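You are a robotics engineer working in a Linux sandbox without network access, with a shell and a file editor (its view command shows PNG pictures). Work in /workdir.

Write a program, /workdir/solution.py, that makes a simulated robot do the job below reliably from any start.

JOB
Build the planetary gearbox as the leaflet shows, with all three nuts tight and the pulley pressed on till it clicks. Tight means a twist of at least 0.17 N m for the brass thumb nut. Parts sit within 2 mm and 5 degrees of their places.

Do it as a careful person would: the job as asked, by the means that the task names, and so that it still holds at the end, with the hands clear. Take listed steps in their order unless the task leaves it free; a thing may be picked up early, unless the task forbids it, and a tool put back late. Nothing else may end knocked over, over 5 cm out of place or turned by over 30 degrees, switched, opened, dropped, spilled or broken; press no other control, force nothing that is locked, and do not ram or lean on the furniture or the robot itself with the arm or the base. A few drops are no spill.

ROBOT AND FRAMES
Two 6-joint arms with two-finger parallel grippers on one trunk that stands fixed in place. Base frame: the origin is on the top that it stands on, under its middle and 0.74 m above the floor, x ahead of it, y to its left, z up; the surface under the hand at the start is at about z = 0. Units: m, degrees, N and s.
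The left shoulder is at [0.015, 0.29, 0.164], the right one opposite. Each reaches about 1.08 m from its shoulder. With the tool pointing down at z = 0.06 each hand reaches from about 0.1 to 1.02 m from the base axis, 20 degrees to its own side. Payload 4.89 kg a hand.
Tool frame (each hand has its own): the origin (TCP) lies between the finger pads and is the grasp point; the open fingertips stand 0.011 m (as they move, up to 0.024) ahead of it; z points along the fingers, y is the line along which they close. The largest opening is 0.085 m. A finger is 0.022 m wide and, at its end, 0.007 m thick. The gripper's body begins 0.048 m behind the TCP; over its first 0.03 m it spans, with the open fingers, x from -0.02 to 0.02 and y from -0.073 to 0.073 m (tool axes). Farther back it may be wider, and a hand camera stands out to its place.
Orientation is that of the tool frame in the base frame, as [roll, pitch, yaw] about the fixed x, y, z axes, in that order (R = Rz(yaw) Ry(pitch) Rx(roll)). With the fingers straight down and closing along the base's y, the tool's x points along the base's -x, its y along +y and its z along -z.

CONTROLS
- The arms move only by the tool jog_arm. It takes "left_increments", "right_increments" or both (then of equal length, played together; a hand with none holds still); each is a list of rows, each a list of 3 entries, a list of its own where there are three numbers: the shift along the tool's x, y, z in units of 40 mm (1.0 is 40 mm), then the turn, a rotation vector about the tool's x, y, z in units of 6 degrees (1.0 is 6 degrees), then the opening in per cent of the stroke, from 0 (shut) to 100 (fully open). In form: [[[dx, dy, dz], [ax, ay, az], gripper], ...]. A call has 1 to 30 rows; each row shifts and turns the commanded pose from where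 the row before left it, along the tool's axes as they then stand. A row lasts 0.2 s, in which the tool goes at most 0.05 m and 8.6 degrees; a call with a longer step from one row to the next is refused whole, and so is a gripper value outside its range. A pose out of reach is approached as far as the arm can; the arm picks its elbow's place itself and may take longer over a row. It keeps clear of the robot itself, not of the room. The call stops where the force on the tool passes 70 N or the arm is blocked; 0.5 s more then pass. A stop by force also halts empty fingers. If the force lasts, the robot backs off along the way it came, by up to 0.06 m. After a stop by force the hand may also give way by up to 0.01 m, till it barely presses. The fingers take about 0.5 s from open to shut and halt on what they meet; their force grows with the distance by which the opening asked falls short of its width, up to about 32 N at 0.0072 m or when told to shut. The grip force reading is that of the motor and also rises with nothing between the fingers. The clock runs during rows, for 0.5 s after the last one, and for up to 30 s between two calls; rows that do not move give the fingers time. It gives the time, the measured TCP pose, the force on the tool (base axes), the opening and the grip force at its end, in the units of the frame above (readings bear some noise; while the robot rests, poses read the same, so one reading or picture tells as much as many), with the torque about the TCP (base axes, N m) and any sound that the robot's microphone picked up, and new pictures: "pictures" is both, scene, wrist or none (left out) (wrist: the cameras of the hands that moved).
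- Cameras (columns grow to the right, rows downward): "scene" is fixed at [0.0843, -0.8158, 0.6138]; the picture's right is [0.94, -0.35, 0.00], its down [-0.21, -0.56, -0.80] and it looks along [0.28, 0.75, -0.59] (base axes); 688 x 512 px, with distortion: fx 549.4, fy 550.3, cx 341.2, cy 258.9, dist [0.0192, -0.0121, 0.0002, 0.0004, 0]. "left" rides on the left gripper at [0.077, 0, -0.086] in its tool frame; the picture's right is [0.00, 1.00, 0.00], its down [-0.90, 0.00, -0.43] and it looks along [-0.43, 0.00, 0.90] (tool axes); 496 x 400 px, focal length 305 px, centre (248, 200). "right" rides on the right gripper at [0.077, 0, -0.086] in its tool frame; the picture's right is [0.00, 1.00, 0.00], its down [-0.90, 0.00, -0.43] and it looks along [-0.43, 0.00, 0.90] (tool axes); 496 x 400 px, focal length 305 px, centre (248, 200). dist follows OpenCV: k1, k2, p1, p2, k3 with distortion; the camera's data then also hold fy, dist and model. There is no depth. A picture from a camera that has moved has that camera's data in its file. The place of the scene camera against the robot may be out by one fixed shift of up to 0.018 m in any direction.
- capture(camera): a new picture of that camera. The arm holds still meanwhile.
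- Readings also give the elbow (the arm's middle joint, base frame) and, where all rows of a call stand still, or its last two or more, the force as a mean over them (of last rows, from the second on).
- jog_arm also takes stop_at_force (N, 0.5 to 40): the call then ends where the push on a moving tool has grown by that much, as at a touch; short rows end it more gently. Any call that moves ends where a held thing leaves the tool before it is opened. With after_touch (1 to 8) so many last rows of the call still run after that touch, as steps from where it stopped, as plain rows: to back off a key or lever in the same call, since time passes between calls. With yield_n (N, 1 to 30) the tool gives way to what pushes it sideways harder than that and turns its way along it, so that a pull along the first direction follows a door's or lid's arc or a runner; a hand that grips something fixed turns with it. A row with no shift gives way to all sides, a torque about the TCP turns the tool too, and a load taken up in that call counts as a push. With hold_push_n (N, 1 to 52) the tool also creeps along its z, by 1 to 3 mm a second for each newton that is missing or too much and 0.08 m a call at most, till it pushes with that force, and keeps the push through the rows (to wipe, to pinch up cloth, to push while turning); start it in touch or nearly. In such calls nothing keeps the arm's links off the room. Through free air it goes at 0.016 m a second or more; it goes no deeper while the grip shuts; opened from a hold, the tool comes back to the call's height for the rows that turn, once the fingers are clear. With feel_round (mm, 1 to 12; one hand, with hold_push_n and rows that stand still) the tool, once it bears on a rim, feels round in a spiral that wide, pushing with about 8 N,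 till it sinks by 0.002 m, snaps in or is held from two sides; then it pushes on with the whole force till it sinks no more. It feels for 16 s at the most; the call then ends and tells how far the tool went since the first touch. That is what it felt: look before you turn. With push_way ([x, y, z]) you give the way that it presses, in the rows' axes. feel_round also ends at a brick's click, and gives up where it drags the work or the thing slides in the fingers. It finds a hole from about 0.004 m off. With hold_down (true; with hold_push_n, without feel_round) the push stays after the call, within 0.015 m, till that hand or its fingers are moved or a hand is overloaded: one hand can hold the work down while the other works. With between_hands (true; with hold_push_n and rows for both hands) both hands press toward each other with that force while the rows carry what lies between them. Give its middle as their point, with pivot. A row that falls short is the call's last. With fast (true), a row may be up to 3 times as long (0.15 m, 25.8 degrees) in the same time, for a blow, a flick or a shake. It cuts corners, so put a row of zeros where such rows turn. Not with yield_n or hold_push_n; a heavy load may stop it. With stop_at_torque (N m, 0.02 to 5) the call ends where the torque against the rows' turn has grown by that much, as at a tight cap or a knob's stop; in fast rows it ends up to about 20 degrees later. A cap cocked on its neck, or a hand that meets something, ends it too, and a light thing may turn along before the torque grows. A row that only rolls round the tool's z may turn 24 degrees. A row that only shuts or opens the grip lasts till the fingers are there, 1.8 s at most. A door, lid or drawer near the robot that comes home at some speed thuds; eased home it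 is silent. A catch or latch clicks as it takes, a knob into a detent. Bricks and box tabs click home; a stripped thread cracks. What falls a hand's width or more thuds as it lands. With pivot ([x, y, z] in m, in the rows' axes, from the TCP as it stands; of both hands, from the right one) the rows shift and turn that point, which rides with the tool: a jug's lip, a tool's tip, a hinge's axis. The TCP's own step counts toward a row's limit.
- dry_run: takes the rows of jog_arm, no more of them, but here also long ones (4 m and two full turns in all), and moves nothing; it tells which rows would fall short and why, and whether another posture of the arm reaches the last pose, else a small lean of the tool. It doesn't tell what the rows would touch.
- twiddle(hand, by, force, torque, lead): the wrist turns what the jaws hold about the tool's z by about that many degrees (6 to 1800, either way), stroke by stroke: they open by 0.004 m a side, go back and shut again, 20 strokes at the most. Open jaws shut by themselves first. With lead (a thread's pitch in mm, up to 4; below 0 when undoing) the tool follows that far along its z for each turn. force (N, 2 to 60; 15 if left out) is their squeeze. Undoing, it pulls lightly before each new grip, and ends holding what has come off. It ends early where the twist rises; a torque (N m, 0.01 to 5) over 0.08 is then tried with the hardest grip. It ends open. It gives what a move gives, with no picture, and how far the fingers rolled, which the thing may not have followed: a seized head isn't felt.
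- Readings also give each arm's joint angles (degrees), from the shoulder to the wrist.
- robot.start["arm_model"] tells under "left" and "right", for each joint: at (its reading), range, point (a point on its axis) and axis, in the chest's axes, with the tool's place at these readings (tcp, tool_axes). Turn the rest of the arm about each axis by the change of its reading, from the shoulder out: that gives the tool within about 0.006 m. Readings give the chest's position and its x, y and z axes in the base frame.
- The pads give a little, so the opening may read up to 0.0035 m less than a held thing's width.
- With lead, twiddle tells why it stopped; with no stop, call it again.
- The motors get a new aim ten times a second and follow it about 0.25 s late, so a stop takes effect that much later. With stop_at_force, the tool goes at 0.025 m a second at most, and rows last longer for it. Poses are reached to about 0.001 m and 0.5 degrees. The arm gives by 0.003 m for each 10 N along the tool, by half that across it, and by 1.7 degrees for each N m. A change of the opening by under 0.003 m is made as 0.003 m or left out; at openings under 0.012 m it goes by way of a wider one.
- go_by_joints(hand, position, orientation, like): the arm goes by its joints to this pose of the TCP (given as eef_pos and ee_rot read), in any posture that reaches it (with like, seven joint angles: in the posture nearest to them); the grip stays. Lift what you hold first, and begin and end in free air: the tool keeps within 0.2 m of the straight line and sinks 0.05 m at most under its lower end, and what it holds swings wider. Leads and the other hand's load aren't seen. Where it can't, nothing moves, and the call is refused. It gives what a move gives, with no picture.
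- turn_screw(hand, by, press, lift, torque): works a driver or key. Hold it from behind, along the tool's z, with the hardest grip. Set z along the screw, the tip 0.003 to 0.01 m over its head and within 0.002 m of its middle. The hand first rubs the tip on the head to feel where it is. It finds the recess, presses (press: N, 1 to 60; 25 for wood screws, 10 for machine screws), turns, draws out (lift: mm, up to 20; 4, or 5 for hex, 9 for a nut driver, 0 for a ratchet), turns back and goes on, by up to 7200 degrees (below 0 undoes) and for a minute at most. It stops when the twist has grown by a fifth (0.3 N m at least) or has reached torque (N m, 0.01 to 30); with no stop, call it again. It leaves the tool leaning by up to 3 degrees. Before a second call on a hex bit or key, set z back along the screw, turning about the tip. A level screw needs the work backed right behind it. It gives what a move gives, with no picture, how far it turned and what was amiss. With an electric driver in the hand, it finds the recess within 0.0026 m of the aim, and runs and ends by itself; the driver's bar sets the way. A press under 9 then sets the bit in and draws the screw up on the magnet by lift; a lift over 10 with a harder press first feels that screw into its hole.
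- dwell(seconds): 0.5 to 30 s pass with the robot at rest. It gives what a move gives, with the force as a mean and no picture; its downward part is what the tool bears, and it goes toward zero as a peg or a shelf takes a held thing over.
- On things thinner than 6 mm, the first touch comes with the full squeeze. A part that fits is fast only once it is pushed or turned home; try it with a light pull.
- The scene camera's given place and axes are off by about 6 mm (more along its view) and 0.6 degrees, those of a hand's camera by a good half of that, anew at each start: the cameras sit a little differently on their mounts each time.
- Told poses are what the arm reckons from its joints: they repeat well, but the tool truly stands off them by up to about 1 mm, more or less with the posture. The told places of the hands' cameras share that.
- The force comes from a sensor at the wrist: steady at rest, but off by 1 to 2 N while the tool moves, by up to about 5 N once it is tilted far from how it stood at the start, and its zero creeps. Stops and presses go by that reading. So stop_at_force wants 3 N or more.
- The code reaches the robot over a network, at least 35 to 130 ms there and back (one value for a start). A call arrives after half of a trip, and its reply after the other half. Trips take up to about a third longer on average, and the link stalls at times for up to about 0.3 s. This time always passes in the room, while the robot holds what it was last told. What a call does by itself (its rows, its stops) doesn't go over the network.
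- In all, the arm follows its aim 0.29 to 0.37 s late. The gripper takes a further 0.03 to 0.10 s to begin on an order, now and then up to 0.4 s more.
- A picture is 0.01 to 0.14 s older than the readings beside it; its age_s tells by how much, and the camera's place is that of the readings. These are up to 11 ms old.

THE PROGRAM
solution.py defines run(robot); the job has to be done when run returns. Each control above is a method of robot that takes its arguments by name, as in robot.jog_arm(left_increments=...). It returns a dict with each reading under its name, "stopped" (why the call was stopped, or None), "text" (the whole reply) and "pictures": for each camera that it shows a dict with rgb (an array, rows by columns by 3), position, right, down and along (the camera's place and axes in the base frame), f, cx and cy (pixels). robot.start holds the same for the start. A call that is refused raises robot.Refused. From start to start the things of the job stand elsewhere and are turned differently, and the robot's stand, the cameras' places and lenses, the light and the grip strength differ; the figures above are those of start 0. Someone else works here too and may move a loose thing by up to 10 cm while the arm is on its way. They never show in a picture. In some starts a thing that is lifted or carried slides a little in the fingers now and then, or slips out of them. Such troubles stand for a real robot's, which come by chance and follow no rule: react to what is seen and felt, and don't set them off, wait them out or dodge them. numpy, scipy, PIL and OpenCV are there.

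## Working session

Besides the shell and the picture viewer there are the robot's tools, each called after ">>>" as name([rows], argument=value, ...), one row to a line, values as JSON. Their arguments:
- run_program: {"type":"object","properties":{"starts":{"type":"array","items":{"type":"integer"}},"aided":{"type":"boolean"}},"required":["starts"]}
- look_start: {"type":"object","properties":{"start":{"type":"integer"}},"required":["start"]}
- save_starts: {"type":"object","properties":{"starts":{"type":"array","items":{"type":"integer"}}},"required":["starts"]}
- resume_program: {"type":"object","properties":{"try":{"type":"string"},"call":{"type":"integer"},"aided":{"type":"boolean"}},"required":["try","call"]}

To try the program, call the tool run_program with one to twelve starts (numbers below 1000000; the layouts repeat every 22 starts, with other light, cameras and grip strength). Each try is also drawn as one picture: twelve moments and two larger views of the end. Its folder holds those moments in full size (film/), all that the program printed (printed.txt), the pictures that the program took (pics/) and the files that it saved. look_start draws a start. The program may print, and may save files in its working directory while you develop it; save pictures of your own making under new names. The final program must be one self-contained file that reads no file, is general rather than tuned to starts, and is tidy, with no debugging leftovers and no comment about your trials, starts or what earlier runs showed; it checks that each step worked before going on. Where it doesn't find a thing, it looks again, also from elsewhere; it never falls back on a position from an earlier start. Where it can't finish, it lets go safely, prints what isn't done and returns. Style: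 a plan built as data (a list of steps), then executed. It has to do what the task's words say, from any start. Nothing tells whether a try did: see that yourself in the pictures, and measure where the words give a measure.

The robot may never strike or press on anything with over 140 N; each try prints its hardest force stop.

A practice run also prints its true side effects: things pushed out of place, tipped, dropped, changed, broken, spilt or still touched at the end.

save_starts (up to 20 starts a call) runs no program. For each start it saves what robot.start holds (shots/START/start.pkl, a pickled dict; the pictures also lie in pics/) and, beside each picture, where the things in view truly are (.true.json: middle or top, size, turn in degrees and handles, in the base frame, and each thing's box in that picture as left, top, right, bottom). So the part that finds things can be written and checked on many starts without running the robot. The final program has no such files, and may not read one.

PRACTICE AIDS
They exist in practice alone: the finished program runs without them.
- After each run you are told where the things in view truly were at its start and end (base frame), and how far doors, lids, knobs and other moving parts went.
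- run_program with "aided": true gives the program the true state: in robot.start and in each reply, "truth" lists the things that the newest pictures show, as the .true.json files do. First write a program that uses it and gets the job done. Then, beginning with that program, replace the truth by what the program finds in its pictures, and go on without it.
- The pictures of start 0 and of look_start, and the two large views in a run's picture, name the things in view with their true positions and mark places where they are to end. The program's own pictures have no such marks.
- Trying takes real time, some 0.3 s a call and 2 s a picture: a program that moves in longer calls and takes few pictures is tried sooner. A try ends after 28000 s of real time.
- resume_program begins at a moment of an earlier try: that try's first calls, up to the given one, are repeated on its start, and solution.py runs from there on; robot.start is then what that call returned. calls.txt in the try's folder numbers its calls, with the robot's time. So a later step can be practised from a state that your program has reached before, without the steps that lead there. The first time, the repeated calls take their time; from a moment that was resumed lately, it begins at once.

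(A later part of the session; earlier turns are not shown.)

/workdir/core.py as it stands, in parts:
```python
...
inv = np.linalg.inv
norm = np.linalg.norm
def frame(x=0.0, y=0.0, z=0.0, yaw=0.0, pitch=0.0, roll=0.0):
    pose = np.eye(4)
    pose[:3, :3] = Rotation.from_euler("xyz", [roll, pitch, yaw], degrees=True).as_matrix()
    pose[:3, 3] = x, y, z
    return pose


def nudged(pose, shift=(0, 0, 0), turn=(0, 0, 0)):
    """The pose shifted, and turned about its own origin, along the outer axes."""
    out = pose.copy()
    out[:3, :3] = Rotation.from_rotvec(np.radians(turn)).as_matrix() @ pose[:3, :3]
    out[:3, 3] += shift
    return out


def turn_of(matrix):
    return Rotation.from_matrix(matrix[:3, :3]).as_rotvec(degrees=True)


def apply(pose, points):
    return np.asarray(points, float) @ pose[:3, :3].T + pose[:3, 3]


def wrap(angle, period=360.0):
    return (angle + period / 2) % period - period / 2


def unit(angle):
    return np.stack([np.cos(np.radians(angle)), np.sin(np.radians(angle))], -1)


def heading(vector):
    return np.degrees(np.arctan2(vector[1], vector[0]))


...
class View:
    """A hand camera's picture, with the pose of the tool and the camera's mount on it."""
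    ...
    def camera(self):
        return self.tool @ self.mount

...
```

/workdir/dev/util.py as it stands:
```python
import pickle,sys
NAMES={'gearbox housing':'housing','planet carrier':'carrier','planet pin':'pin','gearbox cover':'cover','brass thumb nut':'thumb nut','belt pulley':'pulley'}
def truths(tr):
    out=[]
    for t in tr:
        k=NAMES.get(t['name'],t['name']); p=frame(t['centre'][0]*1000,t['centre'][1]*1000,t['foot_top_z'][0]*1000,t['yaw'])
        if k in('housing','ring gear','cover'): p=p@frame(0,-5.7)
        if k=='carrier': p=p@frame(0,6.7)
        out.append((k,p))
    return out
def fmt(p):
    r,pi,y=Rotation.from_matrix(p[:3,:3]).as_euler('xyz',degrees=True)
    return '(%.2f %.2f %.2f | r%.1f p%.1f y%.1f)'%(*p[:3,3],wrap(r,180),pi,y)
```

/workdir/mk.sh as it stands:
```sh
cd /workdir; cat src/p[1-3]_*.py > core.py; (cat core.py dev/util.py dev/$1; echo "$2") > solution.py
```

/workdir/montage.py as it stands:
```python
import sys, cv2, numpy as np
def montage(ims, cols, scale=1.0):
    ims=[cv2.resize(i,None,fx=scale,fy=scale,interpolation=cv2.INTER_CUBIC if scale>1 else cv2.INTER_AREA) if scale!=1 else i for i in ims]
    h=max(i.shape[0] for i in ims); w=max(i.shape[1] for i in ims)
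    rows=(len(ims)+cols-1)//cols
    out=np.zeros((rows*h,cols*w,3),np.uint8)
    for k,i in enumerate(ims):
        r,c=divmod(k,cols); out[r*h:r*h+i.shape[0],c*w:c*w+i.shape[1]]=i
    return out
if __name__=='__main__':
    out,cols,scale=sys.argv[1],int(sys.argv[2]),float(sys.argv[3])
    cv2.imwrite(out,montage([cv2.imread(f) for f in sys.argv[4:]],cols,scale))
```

```bash
cd /workdir
cat > src/p3_arm.py <<'EOF'
# ---------------------------------------------------------------- the arms

STROKE = 85.3
WRIST = 242.0


class Trouble(Exception):
    """Something went wrong that another look or another try may mend."""


def tool_down(x, y, z, yaw, pitch=0.0):
    return frame(x, y, z, yaw, pitch, 180)


def raised(pose, height):
    return nudged(pose, [0, 0, height])


def between(start, end, share):
    whole = inv(start) @ end
    return start @ nudged(np.eye(4), share * whole[:3, 3], share * turn_of(whole))


class Arm:
    """One arm with its gripper and camera."""

    def __init__(self, robot, side, readings):
        self.robot, self.side, self.readings = robot, side, readings
        self.base = np.array(robot.start["arm_model"][side]["point"][0][:2]) * 1000
        self.sign = np.sign(self.base[1])
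        self.opening = min(self.gap, STROKE)
        self.mount = frame(77, 0, -86, pitch=-25.5) @ frame(yaw=90)

    def read(self, name):
        return np.array(self.readings[f"{self.side}_{name}"], float)

    @property
    def tool(self):
        roll, pitch, yaw = self.read("ee_rot")
        return frame(*self.read("eef_pos") * 1000, yaw, pitch, roll)

    @property
    def gap(self):
        return float(self.read("grip_width")) * 1000

    def plane(self, out):
        """The heading of the arm's plane when its wrist stands at out from the base."""
        return heading(out) + self.sign * np.degrees(np.arcsin(127 / max(norm(out), 130)))

    def polar(self, pose):
        """The pose as (the wrist's distance and bearing from the base, height, wrist turn, lean out, lean across)."""
        out = apply(pose, [0, 0, -WRIST])[:2] - self.base
        local = frame(yaw=-self.plane(out))[:3, :3] @ pose[:3, :3] @ frame(roll=180)[:3, :3]
        lean_out, lean_across, turn = Rotation.from_matrix(local).as_euler("YXZ", degrees=True)
        bearing = wrap(heading(out) + 60 * self.sign) - 60 * self.sign
        return np.array([norm(out), bearing, pose[2, 3], wrap(turn - 180), lean_out, lean_across])

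    def pose_at(self, radius, bearing, z, turn, lean_out, lean_across):
        out = radius * unit(bearing)
        pose = frame(yaw=self.plane(out), pitch=lean_out) @ frame(roll=lean_across) @ tool_down(0, 0, 0, turn + 180)
        pose[:3, 3] = *(self.base + out + WRIST * pose[:2, 2]), z
        return pose

    def sweep(self, start, end, step=44.0):
        """Poses from start to end round the arm's base, without winding the wrist past its stop."""
        a, b = self.polar(start), self.polar(end)
        probe = [self.pose_at(*q) for q in np.linspace(a, b, 11)]
        moves = [inv(p) @ q for p, q in zip(probe, probe[1:])]
        count = int(10 * max(max(norm(m[:3, 3]) / step, norm(turn_of(m)) / 8) for m in moves)) + 1
        return [self.pose_at(*q) for q in np.linspace(a, b, count + 1)[1:]]

    def rows(self, poses, step, turn):
        """Rows for jog_arm that lead through the poses."""
        stations = [self.tool]
        for pose in poses:
            start = stations[-1]
            whole = inv(start) @ pose
            count = int(max(norm(whole[:3, 3]) / step, norm(turn_of(whole)) / turn)) + 1
            stations += [between(start, pose, (k + 1) / count) for k in range(count)]
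        moves = [inv(a) @ b for a, b in zip(stations, stations[1:])]
        return [[(m[:3, 3] / 40).tolist(), (turn_of(m) / 6).tolist(), self.opening / STROKE * 100] for m in moves]

    def call(self, control, **arguments):
        reply = getattr(self.robot, control)(**arguments)
        self.readings.update(reply)
        return reply

    def jog(self, *poses, step=48.0, turn=8.4, rest=1, **options):
        """Moves through the poses and stands still for some rows; gives the robot's last reply."""
        rows = self.rows(poses, step, turn) + [[[0, 0, 0], [0, 0, 0], self.opening / STROKE * 100]] * rest
        while True:
            batch, rows = rows[:30], rows[30:]
            extras = {name: value for name, value in options.items() if name != "pictures" or not rows}
            reply = self.call("jog_arm", **{f"{self.side}_increments": batch}, **extras)
            if reply["stopped"] or not rows:
                return reply

    def move(self, *poses, **options):
        """Moves through free air, and makes sure that the tool got there."""
        reply = self.jog(*poses, **options)
        if reply["stopped"]:
            raise Trouble(f"the {self.side} arm was stopped: {reply['stopped']}")
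        if poses and (norm((self.tool - poses[-1])[:3, 3]) > 8 or norm(turn_of(inv(self.tool) @ poses[-1])) > 5):
            raise Trouble(f"the {self.side} arm fell short")
        return reply

    def settle(self, pose):
        """Goes to the pose and takes up what the joints' play leaves over."""
        for _ in range(4):
            self.move(pose, step=12)
            if norm((self.tool - pose)[:2, 3]) < 0.3:
                break

    def reaches(self, poses):
        """Whether the arm can go through the poses from where it stands."""
        try:
            reply = self.robot.dry_run(**{f"{self.side}_increments": self.rows(poses, 400, 90)})
        except self.robot.Refused:
            return False
        return "every row is in reach" in reply["text"]

    def grip(self, opening):
        self.opening = float(np.clip(opening, 0, STROKE))
        self.jog()

    def look(self, *poses, **options):
        """Moves through the poses, comes to rest and takes a picture."""
        reply = self.move(*poses, rest=4 if poses else 1, pictures="wrist", **options)
        return View(reply["pictures"][self.side], self.tool, self.mount, self.gap)


EOF
cat > dev/t3.py <<'EOF'
def run(robot):
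    rd=dict(robot.start); D=[]
    L,R=Arm(robot,'left',rd),Arm(robot,'right',rd)
    def park(a): a.move(*a.sweep(a.tool,tool_down(450,a.sign*600,300,180+a.sign*40)))
    for a in (L,R): a.move(raised(a.tool,max(0,300-a.tool[2,3])))
    park(R)
    for a in (L,R):
        for x,y in ((470,230),(310,230),(140,170)):
            try:
                v=a.look(*a.sweep(a.tool,tool_down(x,a.sign*y,300,180)))
                D.append((a.side,v.rgb,v.tool,v.mount,v.gap,rd.get('truth')))
            except Trouble as e: print(e,x,y)
        if a is L: park(a)
    pickle.dump((D,robot.start['truth']),open('survey.pkl','wb'))
EOF
sh mk.sh t3.py "" && python3 -c "
import pickle
from core import *
s=pickle.load(open('shots/0/start.pkl','rb'))
class Rb: start=s
a=Arm(Rb,'left',s); print(a.polar(a.tool), a.pose_at(*a.polar(a.tool))-a.tool)
p=frame(300,100,20,130,25,170); print(a.polar(p), abs(a.pose_at(*a.polar(p))-p).max())
a=Arm(Rb,'right',s); print(a.polar(a.tool))
"
```

```text
[581.45240562 -32.36992038 315.3         19.8537557    0.
   0.        ] [[ 1.11022302e-16 -5.39282161e-16 -4.27482159e-19  0.00000000e+00]
 [-5.11092904e-16 -1.11022302e-16  2.44928987e-16  1.42108547e-14]
 [ 1.20370622e-35  2.44929360e-16  1.11022302e-16  0.00000000e+00]
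 [ 0.00000000e+00  0.00000000e+00  0.00000000e+00  0.00000000e+00]]
[305.43478838 -62.06919574  20.         -11.34939728 -26.4441279
   4.55672505] 1.1368683772161603e-13
[ 4.66835785e+02  2.02788051e+01  2.88300000e+02 -4.49285603e+00
  0.00000000e+00  2.54444375e-14]
```

>>> run_program(starts=[110,111,112,113,114,115,116,117,118,119,120], aided=true)

```text
start 110: the program ran to its end; ended at 24 s after 10 calls; force stops 0; side effects: none; picture: runs/012_start110/film.png
truly, at the start (base frame, m): gearbox housing middle [0.398, -0.022, 0.034], turned 30.0 degrees; large bearing middle [0.121, 0.098, 0.006], turned 155.0 degrees; planet pin middle [0.21, -0.041, 0.015], turned 167.0 degrees; planet gear middle [0.477, 0.209, 0.011], turned -79.0 degrees; planet pin middle [0.431, 0.266, 0.015], turned 112.0 degrees; planet gear middle [0.404, 0.32, 0.011], turned -21.0 degrees; planet pin middle [0.2, 0.023, 0.015], turned -6.0 degrees; planet gear middle [0.227, 0.168, 0.011], turned 109.0 degrees; ring gear middle [0.357, -0.177, 0.007], turned -84.0 degrees; sun gear middle [0.2, -0.088, 0.03], turned -136.0 degrees; gearbox cover middle [0.318, -0.314, 0.014], turned -87.0 degrees; small bearing middle [0.48, -0.313, 0.005], turned -20.0 degrees; brass thumb nut middle [0.215, -0.387, 0.007], turned -3.0 degrees; brass thumb nut middle [0.274, -0.456, 0.007], turned -38.0 degrees; brass thumb nut middle [0.254, -0.152, 0.007], turned 53.0 degrees; belt pulley middle [0.092, -0.134, 0.008], turned -11.0 degrees
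truly, at the end (base frame, m): gearbox housing middle [0.398, -0.022, 0.034], turned 30.0 degrees; large bearing middle [0.121, 0.098, 0.006], turned 155.0 degrees; planet carrier middle [0.177, 0.305, 0.021], turned -98.0 degrees; planet pin middle [0.21, -0.041, 0.015], turned 167.0 degrees; planet gear middle [0.477, 0.209, 0.011], turned -79.0 degrees; planet pin middle [0.431, 0.266, 0.015], turned 112.0 degrees; planet gear middle [0.404, 0.32, 0.011], turned -21.0 degrees; planet pin middle [0.2, 0.023, 0.015], turned -6.0 degrees; planet gear middle [0.227, 0.168, 0.011], turned 109.0 degrees; ring gear middle [0.357, -0.177, 0.007], turned -84.0 degrees; sun gear middle [0.2, -0.088, 0.03], turned -136.0 degrees; gearbox cover middle [0.318, -0.314, 0.014], turned -87.0 degrees; small bearing middle [0.48, -0.313, 0.005], turned -20.0 degrees; brass thumb nut middle [0.215, -0.387, 0.007], turned -3.0 degrees; brass thumb nut middle [0.274, -0.456, 0.007], turned -38.0 degrees; brass thumb nut middle [0.254, -0.152, 0.007], turned 53.0 degrees

start 111: the program ran to its end; ended at 25 s after 10 calls; force stops 0; side effects: none; picture: runs/012_start111/film.png
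truly, at the start (base frame, m): gearbox housing middle [0.308, 0.028, 0.034], turned -92.0 degrees; large bearing middle [0.186, 0.104, 0.006], turned -12.0 degrees; planet carrier middle [0.191, 0.299, 0.021], turned -38.0 degrees; planet gear middle [0.211, -0.115, 0.011], turned 88.0 degrees; planet pin middle [0.408, -0.033, 0.015], turned -52.0 degrees; planet gear middle [0.426, 0.138, 0.011], turned -25.0 degrees; planet pin middle [0.366, -0.064, 0.015], turned -11.0 degrees; planet gear middle [0.364, 0.365, 0.011], turned 120.0 degrees; ring gear middle [0.314, -0.146, 0.007], turned -97.0 degrees; sun gear middle [0.126, 0.041, 0.03], turned -17.0 degrees; gearbox cover middle [0.249, -0.302, 0.014], turned -166.0 degrees; small bearing middle [0.494, -0.333, 0.005], turned -47.0 degrees; brass thumb nut middle [0.397, 0.041, 0.007], turned 61.0 degrees; brass thumb nut middle [0.433, -0.232, 0.007], turned -175.0 degrees; brass thumb nut middle [0.442, -0.068, 0.007], turned -103.0 degrees; belt pulley middle [0.123, -0.075, 0.008], turned 120.0 degrees
truly, at the end (base frame, m): gearbox housing middle [0.308, 0.028, 0.034], turned -92.0 degrees; large bearing middle [0.186, 0.104, 0.006], turned -12.0 degrees; planet carrier middle [0.191, 0.299, 0.021], turned -38.0 degrees; planet pin middle [0.126, 0.129, 0.015], turned -146.0 degrees; planet gear middle [0.211, -0.115, 0.011], turned 88.0 degrees; planet pin middle [0.408, -0.033, 0.015], turned -52.0 degrees; planet gear middle [0.426, 0.138, 0.011], turned -25.0 degrees; planet pin middle [0.366, -0.064, 0.015], turned -11.0 degrees; planet gear middle [0.364, 0.365, 0.011], turned 120.0 degrees; ring gear middle [0.314, -0.146, 0.007], turned -97.0 degrees; sun gear middle [0.126, 0.041,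 0.03], turned -17.0 degrees; gearbox cover middle [0.249, -0.302, 0.014], turned -166.0 degrees; small bearing middle [0.494, -0.333, 0.005], turned -47.0 degrees; brass thumb nut middle [0.397, 0.041, 0.007], turned 61.0 degrees; brass thumb nut middle [0.433, -0.232, 0.007], turned -175.0 degrees; brass thumb nut middle [0.442, -0.068, 0.007], turned -103.0 degrees

start 112: the program ran to its end; ended at 25 s after 10 calls; force stops 0; side effects: none; picture: runs/012_start112/film.png
truly, at the start (base frame, m): gearbox housing middle [0.301, -0.03, 0.034], turned -90.0 degrees; large bearing middle [0.202, 0.043, 0.006], turned 5.0 degrees; planet carrier middle [0.13, 0.128, 0.021], turned 51.0 degrees; planet pin middle [0.386, -0.069, 0.015], turned -99.0 degrees; planet gear middle [0.459, 0.012, 0.011], turned 50.0 degrees; planet pin middle [0.404, -0.034, 0.015], turned -177.0 degrees; planet gear middle [0.395, 0.133, 0.011], turned 94.0 degrees; planet pin middle [0.24, 0.268, 0.015], turned -39.0 degrees; planet gear middle [0.399, 0.255, 0.011], turned 115.0 degrees; ring gear middle [0.346, -0.173, 0.007], turned 107.0 degrees; sun gear middle [0.101, -0.092, 0.03], turned -10.0 degrees; gearbox cover middle [0.298, -0.36, 0.014], turned 165.0 degrees; small bearing middle [0.224, -0.136, 0.005], turned -1.0 degrees; brass thumb nut middle [0.169, -0.01, 0.007], turned -167.0 degrees; brass thumb nut middle [0.172, -0.297, 0.007], turned 120.0 degrees; brass thumb nut middle [0.149, -0.121, 0.007], turned 127.0 degrees
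truly, at the end (base frame, m): gearbox housing middle [0.301, -0.03, 0.034], turned -90.0 degrees; large bearing middle [0.202, 0.043, 0.006], turned 5.0 degrees; planet carrier middle [0.13, 0.128, 0.021], turned 51.0 degrees; planet pin middle [0.386, -0.069, 0.015], turned -99.0 degrees; planet gear middle [0.459, 0.012, 0.011], turned 50.0 degrees; planet pin middle [0.404, -0.034, 0.015], turned -177.0 degrees; planet gear middle [0.395, 0.133, 0.011], turned 94.0 degrees; planet pin middle [0.24, 0.268, 0.015], turned -39.0 degrees; planet gear middle [0.399, 0.255, 0.011], turned 115.0 degrees; ring gear middle [0.346, -0.173, 0.007], turned 107.0 degrees; sun gear middle [0.101, -0.092, 0.03], turned -10.0 degrees; gearbox cover middle [0.298, -0.36, 0.014], turned 165.0 degrees; small bearing middle [0.224, -0.136, 0.005], turned -1.0 degrees; brass thumb nut middle [0.169, -0.01, 0.007], turned -167.0 degrees; brass thumb nut middle [0.172, -0.297, 0.007], turned 120.0 degrees; brass thumb nut middle [0.149, -0.121, 0.007], turned 127.0 degrees

start 113: the program ran to its end; ended at 25 s after 10 calls; force stops 0; side effects: none; picture: runs/012_start113/film.png
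truly, at the start (base frame, m): gearbox housing middle [0.319, -0.041, 0.034], turned -176.0 degrees; large bearing middle [0.174, 0.192, 0.006], turned 47.0 degrees; planet carrier middle [0.253, 0.101, 0.016], turned -139.0 degrees; planet pin middle [0.472, 0.129, 0.015], turned -130.0 degrees; planet gear middle [0.496, 0.275, 0.011], turned 121.0 degrees; planet pin middle [0.473, -0.052, 0.015], turned -4.0 degrees; planet gear middle [0.372, 0.357, 0.011], turned -74.0 degrees; planet pin middle [0.379, 0.292, 0.015], turned -179.0 degrees; planet gear middle [0.212, 0.34, 0.011], turned 13.0 degrees; ring gear middle [0.364, -0.215, 0.007], turned -94.0 degrees; sun gear middle [0.379, 0.06, 0.03], turned -18.0 degrees; gearbox cover middle [0.29, -0.429, 0.014], turned -143.0 degrees; small bearing middle [0.112, -0.123, 0.005], turned -21.0 degrees; brass thumb nut middle [0.383, 0.187, 0.007], turned 133.0 degrees; brass thumb nut middle [0.058, -0.263, 0.007], turned -9.0 degrees; brass thumb nut middle [0.435, -0.125, 0.007], turned -55.0 degrees
truly, at the end (base frame, m): gearbox housing middle [0.319, -0.041, 0.034], turned -176.0 degrees; large bearing middle [0.174, 0.192, 0.006], turned 47.0 degrees; planet carrier middle [0.253, 0.101, 0.016], turned -139.0 degrees; planet pin middle [0.472, 0.129, 0.015], turned -130.0 degrees; planet gear middle [0.496, 0.275, 0.011], turned 121.0 degrees; planet pin middle [0.473, -0.052, 0.015], turned -4.0 degrees; planet gear middle [0.372, 0.357, 0.011], turned -74.0 degrees; planet pin middle [0.379, 0.292, 0.015], turned -179.0 degrees; planet gear middle [0.212, 0.34, 0.011], turned 13.0 degrees; ring gear middle [0.364, -0.215, 0.007], turned -94.0 degrees; sun gear middle [0.379, 0.06, 0.03], turned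 -18.0 degrees; gearbox cover middle [0.29, -0.429, 0.014], turned -143.0 degrees; small bearing middle [0.112, -0.123, 0.005], turned -21.0 degrees; brass thumb nut middle [0.383, 0.187, 0.007], turned 133.0 degrees; brass thumb nut middle [0.058, -0.263, 0.007], turned -9.0 degrees; brass thumb nut middle [0.435, -0.125, 0.007], turned -55.0 degrees

start 114: the program ran to its end; ended at 24 s after 10 calls; force stops 0; side effects: none; picture: runs/012_start114/film.png
truly, at the start (base frame, m): gearbox housing middle [0.323, 0.051, 0.034], turned -93.0 degrees; large bearing middle [0.131, 0.072, 0.006], turned -46.0 degrees; planet carrier middle [0.459, 0.032, 0.021], turned 110.0 degrees; planet pin middle [0.137, 0.303, 0.015], turned -50.0 degrees; planet gear middle [0.225, 0.008, 0.011], turned -138.0 degrees; planet pin middle [0.259, 0.336, 0.015], turned 154.0 degrees; planet gear middle [0.379, -0.052, 0.011], turned -52.0 degrees; planet pin middle [0.448, 0.131, 0.015], turned 159.0 degrees; planet gear middle [0.438, 0.194, 0.011], turned 138.0 degrees; ring gear middle [0.355, -0.161, 0.007], turned -105.0 degrees; gearbox cover middle [0.399, -0.342, 0.014], turned 85.0 degrees; small bearing middle [0.149, -0.015, 0.005], turned -142.0 degrees; brass thumb nut middle [0.125, -0.208, 0.007], turned 156.0 degrees; brass thumb nut middle [0.319, -0.053, 0.007], turned -78.0 degrees; brass thumb nut middle [0.138, -0.137, 0.007], turned 27.0 degrees; belt pulley middle [0.228, -0.099, 0.008], turned -3.0 degrees
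truly, at the end (base frame, m): gearbox housing middle [0.323, 0.051, 0.034], turned -93.0 degrees; large bearing middle [0.131, 0.072, 0.006], turned -46.0 degrees; planet carrier middle [0.459, 0.032, 0.021], turned 110.0 degrees; planet pin middle [0.137, 0.303, 0.015], turned -50.0 degrees; planet gear middle [0.225, 0.008, 0.011], turned -138.0 degrees; planet pin middle [0.259, 0.336, 0.015], turned 154.0 degrees; planet gear middle [0.379, -0.052, 0.011], turned -52.0 degrees; planet pin middle [0.448, 0.131, 0.015], turned 159.0 degrees; planet gear middle [0.438, 0.194, 0.011], turned 138.0 degrees; ring gear middle [0.355, -0.161, 0.007], turned -105.0 degrees; sun gear middle [0.228, -0.368, 0.03], turned 144.0 degrees; gearbox cover middle [0.399, -0.342, 0.014], turned 85.0 degrees; small bearing middle [0.149, -0.015, 0.005], turned -142.0 degrees; brass thumb nut middle [0.125, -0.208, 0.007], turned 156.0 degrees; brass thumb nut middle [0.319, -0.053, 0.007], turned -78.0 degrees; brass thumb nut middle [0.138, -0.137, 0.007], turned 27.0 degrees

start 115: the program ran to its end; ended at 25 s after 10 calls; force stops 0; side effects: none; picture: runs/012_start115/film.png
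truly, at the start (base frame, m): gearbox housing middle [0.328, -0.001, 0.034], turned 96.0 degrees; large bearing middle [0.189, -0.059, 0.006], turned 176.0 degrees; planet carrier middle [0.211, 0.352, 0.021], turned -29.0 degrees; planet pin middle [0.42, -0.036, 0.015], turned 41.0 degrees; planet gear middle [0.379, 0.339, 0.011], turned 134.0 degrees; planet pin middle [0.385, 0.236, 0.015], turned 38.0 degrees; planet gear middle [0.381, 0.191, 0.011], turned -113.0 degrees; planet pin middle [0.438, 0.309, 0.015], turned 173.0 degrees; planet gear middle [0.143, 0.232, 0.011], turned -28.0 degrees; ring gear middle [0.126, 0.123, 0.007], turned -167.0 degrees; gearbox cover middle [0.315, -0.323, 0.014], turned -23.0 degrees; small bearing middle [0.399, -0.136, 0.005], turned -179.0 degrees; brass thumb nut middle [0.343, -0.152, 0.007], turned 140.0 degrees; brass thumb nut middle [0.436, 0.074, 0.007], turned 43.0 degrees; brass thumb nut middle [0.343, 0.1, 0.007], turned -34.0 degrees; belt pulley middle [0.571, -0.183, 0.008], turned -179.0 degrees
truly, at the end (base frame, m): gearbox housing middle [0.328, -0.001, 0.034], turned 96.0 degrees; large bearing middle [0.189, -0.059, 0.006], turned 176.0 degrees; planet carrier middle [0.211, 0.352, 0.021], turned -29.0 degrees; planet pin middle [0.42, -0.036, 0.015], turned 41.0 degrees; planet gear middle [0.379, 0.339, 0.011], turned 134.0 degrees; planet pin middle [0.385, 0.236, 0.015], turned 38.0 degrees; planet gear middle [0.381, 0.191, 0.011], turned -113.0 degrees; planet pin middle [0.438, 0.309, 0.015], turned 173.0 degrees; planet gear middle [0.143, 0.232, 0.011], turned -28.0 degrees; ring gear middle [0.126, 0.123, 0.007], turned -167.0 degrees; sun gear middle [0.055, -0.184, 0.03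], turned -110.0 degrees; gearbox cover middle [0.315, -0.323, 0.014], turned -23.0 degrees; small bearing middle [0.399, -0.136, 0.005], turned -179.0 degrees; brass thumb nut middle [0.343, -0.152, 0.007], turned 140.0 degrees; brass thumb nut middle [0.436, 0.074, 0.007], turned 43.0 degrees; brass thumb nut middle [0.343, 0.1, 0.007], turned -34.0 degrees

start 116: the program ran to its end; ended at 26 s after 10 calls; force stops 0; side effects: none; picture: runs/012_start116/film.png
truly, at the start (base frame, m): gearbox housing middle [0.32, -0.018, 0.034], turned -177.0 degrees; large bearing middle [0.066, 0.227, 0.006], turned -92.0 degrees; planet carrier middle [0.171, 0.238, 0.021], turned -179.0 degrees; planet pin middle [0.27, 0.406, 0.015], turned -76.0 degrees; planet pin middle [0.195, 0.009, 0.015], turned -130.0 degrees; planet gear middle [0.221, 0.057, 0.011], turned 141.0 degrees; planet pin middle [0.403, 0.149, 0.015], turned 26.0 degrees; planet gear middle [0.369, 0.308, 0.011], turned -138.0 degrees; ring gear middle [0.1, -0.107, 0.007], turned 174.0 degrees; sun gear middle [0.228, 0.132, 0.03], turned 97.0 degrees; gearbox cover middle [0.348, -0.373, 0.014], turned -173.0 degrees; small bearing middle [0.11, -0.292, 0.005], turned -3.0 degrees; brass thumb nut middle [0.332, 0.11, 0.007], turned 24.0 degrees; brass thumb nut middle [0.316, -0.131, 0.007], turned -149.0 degrees; brass thumb nut middle [0.35, 0.222, 0.007], turned -159.0 degrees; belt pulley middle [0.176, 0.166, 0.008], turned -4.0 degrees
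truly, at the end (base frame, m): gearbox housing middle [0.32, -0.018, 0.034], turned -177.0 degrees; large bearing middle [0.066, 0.227, 0.006], turned -92.0 degrees; planet carrier middle [0.171, 0.238, 0.021], turned -179.0 degrees; planet pin middle [0.27, 0.406, 0.015], turned -76.0 degrees; planet gear middle [0.196, 0.348, 0.011], turned -51.0 degrees; planet pin middle [0.195, 0.009, 0.015], turned -130.0 degrees; planet gear middle [0.221, 0.057, 0.011], turned 141.0 degrees; planet pin middle [0.403, 0.149, 0.015], turned 26.0 degrees; planet gear middle [0.369, 0.308, 0.011], turned -138.0 degrees; ring gear middle [0.1, -0.107, 0.007], turned 174.0 degrees; sun gear middle [0.228, 0.132, 0.03], turned 97.0 degrees; gearbox cover middle [0.348, -0.373, 0.014], turned -173.0 degrees; small bearing middle [0.11, -0.292, 0.005], turned -3.0 degrees; brass thumb nut middle [0.332, 0.11, 0.007], turned 24.0 degrees; brass thumb nut middle [0.316, -0.131, 0.007], turned -149.0 degrees; brass thumb nut middle [0.35, 0.222, 0.007], turned -159.0 degrees

start 117: the program ran to its end; ended at 24 s after 10 calls; force stops 0; side effects: none; picture: runs/012_start117/film.png
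truly, at the start (base frame, m): gearbox housing middle [0.325, -0.011, 0.034], turned 119.0 degrees; large bearing middle [0.111, -0.003, 0.006], turned 125.0 degrees; planet carrier middle [0.169, 0.177, 0.021], turned -12.0 degrees; planet pin middle [0.259, 0.156, 0.015], turned -178.0 degrees; planet gear middle [0.45, 0.041, 0.011], turned 155.0 degrees; planet pin middle [0.233, 0.18, 0.015], turned -60.0 degrees; planet gear middle [0.475, 0.257, 0.011], turned -50.0 degrees; planet pin middle [0.262, 0.324, 0.015], turned -153.0 degrees; planet gear middle [0.118, 0.075, 0.011], turned -151.0 degrees; ring gear middle [0.355, -0.189, 0.007], turned -77.0 degrees; sun gear middle [0.138, -0.08, 0.03], turned 141.0 degrees; gearbox cover middle [0.331, -0.333, 0.014], turned -89.0 degrees; small bearing middle [0.565, -0.327, 0.005], turned -102.0 degrees; brass thumb nut middle [0.43, -0.397, 0.007], turned 166.0 degrees; brass thumb nut middle [0.154, -0.347, 0.007], turned 178.0 degrees; brass thumb nut middle [0.465, -0.176, 0.007], turned 50.0 degrees
truly, at the end (base frame, m): gearbox housing middle [0.325, -0.011, 0.034], turned 119.0 degrees; large bearing middle [0.111, -0.003, 0.006], turned 125.0 degrees; planet carrier middle [0.169, 0.177, 0.021], turned -12.0 degrees; planet pin middle [0.259, 0.156, 0.015], turned -178.0 degrees; planet gear middle [0.45, 0.041, 0.011], turned 155.0 degrees; planet pin middle [0.233, 0.18, 0.015], turned -60.0 degrees; planet gear middle [0.475, 0.257, 0.011], turned -50.0 degrees; planet pin middle [0.262, 0.324, 0.015], turned -153.0 degrees; planet gear middle [0.118, 0.075, 0.011], turned -151.0 degrees; ring gear middle [0.355, -0.189, 0.007], turned -77.0 degrees; sun gear middle [0.138, -0.08, 0.03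], turned 141.0 degrees; gearbox cover middle [0.331, -0.333, 0.014], turned -89.0 degrees; small bearing middle [0.565, -0.327, 0.005], turned -102.0 degrees; brass thumb nut middle [0.43, -0.397, 0.007], turned 166.0 degrees; brass thumb nut middle [0.154, -0.347, 0.007], turned 178.0 degrees; brass thumb nut middle [0.465, -0.176, 0.007], turned 50.0 degrees

start 118: the program ran to its end; ended at 26 s after 10 calls; force stops 0; side effects: none; picture: runs/012_start118/film.png
truly, at the start (base frame, m): gearbox housing middle [0.113, 0.229, 0.034], turned 86.0 degrees; large bearing middle [0.232, 0.016, 0.006], turned -143.0 degrees; planet carrier middle [0.207, 0.103, 0.021], turned 17.0 degrees; planet pin middle [0.482, 0.235, 0.015], turned -107.0 degrees; planet gear middle [0.373, 0.09, 0.011], turned 30.0 degrees; planet pin middle [0.337, 0.289, 0.015], turned 68.0 degrees; planet gear middle [0.373, 0.196, 0.011], turned -70.0 degrees; planet pin middle [0.113, 0.121, 0.015], turned 52.0 degrees; planet gear middle [0.372, -0.067, 0.011], turned 102.0 degrees; ring gear middle [0.112, -0.106, 0.007], turned -79.0 degrees; sun gear middle [0.465, -0.09, 0.03], turned 8.0 degrees; gearbox cover middle [0.443, -0.403, 0.014], turned -172.0 degrees; small bearing middle [0.237, -0.186, 0.005], turned -111.0 degrees; brass thumb nut middle [0.295, -0.017, 0.007], turned 109.0 degrees; brass thumb nut middle [0.313, -0.182, 0.007], turned 32.0 degrees; brass thumb nut middle [0.312, -0.132, 0.007], turned -63.0 degrees
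truly, at the end (base frame, m): gearbox housing middle [0.113, 0.229, 0.034], turned 86.0 degrees; large bearing middle [0.232, 0.016, 0.006], turned -143.0 degrees; planet carrier middle [0.207, 0.103, 0.021], turned 17.0 degrees; planet pin middle [0.482, 0.235, 0.015], turned -107.0 degrees; planet gear middle [0.373, 0.09, 0.011], turned 30.0 degrees; planet pin middle [0.337, 0.289, 0.015], turned 68.0 degrees; planet gear middle [0.373, 0.196, 0.011], turned -70.0 degrees; planet pin middle [0.113, 0.121, 0.015], turned 52.0 degrees; planet gear middle [0.372, -0.067, 0.011], turned 102.0 degrees; ring gear middle [0.112, -0.106, 0.007], turned -79.0 degrees; sun gear middle [0.465, -0.09, 0.03], turned 8.0 degrees; gearbox cover middle [0.443, -0.403, 0.014], turned -172.0 degrees; small bearing middle [0.237, -0.186, 0.005], turned -111.0 degrees; brass thumb nut middle [0.295, -0.017, 0.007], turned 109.0 degrees; brass thumb nut middle [0.313, -0.182, 0.007], turned 32.0 degrees; brass thumb nut middle [0.312, -0.132, 0.007], turned -63.0 degrees

start 119: the program ran to its end; ended at 25 s after 10 calls; force stops 0; side effects: none; picture: runs/012_start119/film.png
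truly, at the start (base frame, m): gearbox housing middle [0.301, -0.033, 0.034], turned -89.0 degrees; large bearing middle [0.209, 0.078, 0.006], turned 39.0 degrees; planet carrier middle [0.399, 0.184, 0.021], turned -170.0 degrees; planet pin middle [0.261, 0.156, 0.015], turned 147.0 degrees; planet gear middle [0.303, 0.305, 0.011], turned -10.0 degrees; planet pin middle [0.323, 0.046, 0.015], turned -176.0 degrees; planet gear middle [0.185, -0.048, 0.011], turned -160.0 degrees; planet pin middle [0.438, 0.27, 0.015], turned -176.0 degrees; planet gear middle [0.419, 0.021, 0.011], turned 76.0 degrees; ring gear middle [0.325, -0.164, 0.007], turned -90.0 degrees; sun gear middle [0.245, -0.297, 0.03], turned -30.0 degrees; gearbox cover middle [0.416, -0.414, 0.014], turned -111.0 degrees; brass thumb nut middle [0.211, -0.12, 0.007], turned 170.0 degrees; brass thumb nut middle [0.241, -0.196, 0.007], turned 3.0 degrees; brass thumb nut middle [0.298, -0.428, 0.007], turned 90.0 degrees; belt pulley middle [0.453, -0.143, 0.008], turned -8.0 degrees
truly, at the end (base frame, m): gearbox housing middle [0.301, -0.033, 0.034], turned -89.0 degrees; large bearing middle [0.209, 0.078, 0.006], turned 39.0 degrees; planet carrier middle [0.399, 0.184, 0.021], turned -170.0 degrees; planet pin middle [0.261, 0.156, 0.015], turned 147.0 degrees; planet gear middle [0.303, 0.305, 0.011], turned -10.0 degrees; planet pin middle [0.323, 0.046, 0.015], turned -176.0 degrees; planet gear middle [0.185, -0.048, 0.011], turned -160.0 degrees; planet pin middle [0.438, 0.27, 0.015], turned -176.0 degrees; planet gear middle [0.419, 0.021, 0.011], turned 76.0 degrees; ring gear middle [0.325, -0.164, 0.007], turned -90.0 degrees; sun gear middle [0.245, -0.297, 0.03],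 turned -30.0 degrees; gearbox cover middle [0.416, -0.414, 0.014], turned -111.0 degrees; small bearing middle [0.12, -0.306, 0.005], turned 95.0 degrees; brass thumb nut middle [0.211, -0.12, 0.007], turned 170.0 degrees; brass thumb nut middle [0.241, -0.196, 0.007], turned 3.0 degrees; brass thumb nut middle [0.298, -0.428, 0.007], turned 90.0 degrees

start 120: the program ran to its end; ended at 27 s after 10 calls; force stops 0; side effects: none; picture: runs/012_start120/film.png
truly, at the start (base frame, m): gearbox housing middle [0.334, 0.04, 0.034], turned 179.0 degrees; large bearing middle [0.434, 0.266, 0.006], turned -148.0 degrees; planet pin middle [0.332, 0.13, 0.015], turned 63.0 degrees; planet gear middle [0.276, -0.058, 0.011], turned -56.0 degrees; planet gear middle [0.45, 0.363, 0.011], turned -6.0 degrees; planet pin middle [0.378, 0.282, 0.015], turned -19.0 degrees; sun gear middle [0.5, -0.308, 0.03], turned 65.0 degrees; gearbox cover middle [0.23, -0.202, 0.014], turned -60.0 degrees; small bearing middle [0.363, -0.096, 0.005], turned -102.0 degrees; brass thumb nut middle [0.441, 0.11, 0.007], turned -175.0 degrees; brass thumb nut middle [0.429, -0.162, 0.007], turned 76.0 degrees; brass thumb nut middle [0.486, -0.251, 0.007], turned -129.0 degrees; belt pulley middle [0.188, -0.006, 0.008], turned 54.0 degrees; gearbox leaflet middle [0.609, 0.075, 0.133], turned -93.0 degrees; shaft rest middle [0.31, 0.27, 0.011], turned -90.0 degrees
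truly, at the end (base frame, m): gearbox housing middle [0.334, 0.04, 0.034], turned 179.0 degrees; large bearing middle [0.434, 0.266, 0.006], turned -148.0 degrees; planet carrier middle [0.231, 0.368, 0.021], turned -91.0 degrees; planet pin middle [0.332, 0.13, 0.015], turned 63.0 degrees; planet gear middle [0.276, -0.058, 0.011], turned -56.0 degrees; planet pin middle [0.201, 0.243, 0.015], turned -111.0 degrees; planet gear middle [0.45, 0.363, 0.011], turned -6.0 degrees; planet pin middle [0.378, 0.282, 0.015], turned -19.0 degrees; planet gear middle [0.155, 0.298, 0.011], turned 73.0 degrees; ring gear middle [0.162, 0.115, 0.007], turned 50.0 degrees; sun gear middle [0.5, -0.308, 0.03], turned 65.0 degrees; gearbox cover middle [0.23, -0.202, 0.014], turned -60.0 degrees; small bearing middle [0.363, -0.096, 0.005], turned -102.0 degrees; brass thumb nut middle [0.441, 0.11, 0.007], turned -175.0 degrees; brass thumb nut middle [0.429, -0.162, 0.007], turned 76.0 degrees; brass thumb nut middle [0.486, -0.251, 0.007], turned -129.0 degrees
```

```bash
cd /workdir; ls -la --time-style=full-iso runs/*/survey.pkl; tail -n1 runs/012*/calls.txt
```

```text
-rw-r--r-- 1 agent agent 3588523 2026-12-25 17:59:02.191390408 +0000 runs/012_start110/survey.pkl
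-rw-r--r-- 1 agent agent 3588532 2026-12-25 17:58:59.984335849 +0000 runs/012_start111/survey.pkl
-rw-r--r-- 1 agent agent 3588529 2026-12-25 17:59:02.902322018 +0000 runs/012_start112/survey.pkl
-rw-r--r-- 1 agent agent 3588529 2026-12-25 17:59:30.206323324 +0000 runs/012_start113/survey.pkl
-rw-r--r-- 1 agent agent 3588544 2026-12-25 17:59:30.226421893 +0000 runs/012_start114/survey.pkl
-rw-r--r-- 1 agent agent 3588547 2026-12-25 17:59:31.766323398 +0000 runs/012_start115/survey.pkl
-rw-r--r-- 1 agent agent 3588529 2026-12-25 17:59:03.549690782 +0000 runs/012_start116/survey.pkl
-rw-r--r-- 1 agent agent 3588529 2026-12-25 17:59:49.262737800 +0000 runs/012_start117/survey.pkl
-rw-r--r-- 1 agent agent 3588529 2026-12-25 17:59:31.258323374 +0000 runs/012_start118/survey.pkl
-rw-r--r-- 1 agent agent 3588517 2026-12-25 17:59:54.648824926 +0000 runs/012_start119/survey.pkl
-rw-r--r-- 1 agent agent 3588267 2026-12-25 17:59:53.552693842 +0000 runs/012_start120/survey.pkl
==> runs/012_start110/calls.txt <==
10 23.9 s jog_arm

==> runs/012_start111/calls.txt <==
10 25.2 s jog_arm

==> runs/012_start112/calls.txt <==
10 25.2 s jog_arm

==> runs/012_start113/calls.txt <==
10 25.2 s jog_arm

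==> runs/012_start114/calls.txt <==
10 24.3 s jog_arm

==> runs/012_start115/calls.txt <==
10 25.3 s jog_arm

==> runs/012_start116/calls.txt <==
10 25.6 s jog_arm

==> runs/012_start117/calls.txt <==
10 23.9 s jog_arm

==> runs/012_start118/calls.txt <==
10 25.7 s jog_arm

==> runs/012_start119/calls.txt <==
10 24.9 s jog_arm

==> runs/012_start120/calls.txt <==
10 26.7 s jog_arm
```

```bash
cd /workdir && python3 -c "
import pickle,cv2
from montage import montage
D,_=pickle.load(open('runs/012_start113/survey.pkl','rb'))
cv2.imwrite('v/a.png',montage([d[1][...,::-1] for d in D],3))
ims=[]
for s in (110,111,112,114,115,116,117,118,119):
    D,_=pickle.load(open(f'runs/012_start{s}/survey.pkl','rb')); ims.append(D[2 if s%2 else 5][1][:330,:,::-1])
cv2.imwrite('v/b.png',montage(ims,3))
"
```

```text
(no output)
```

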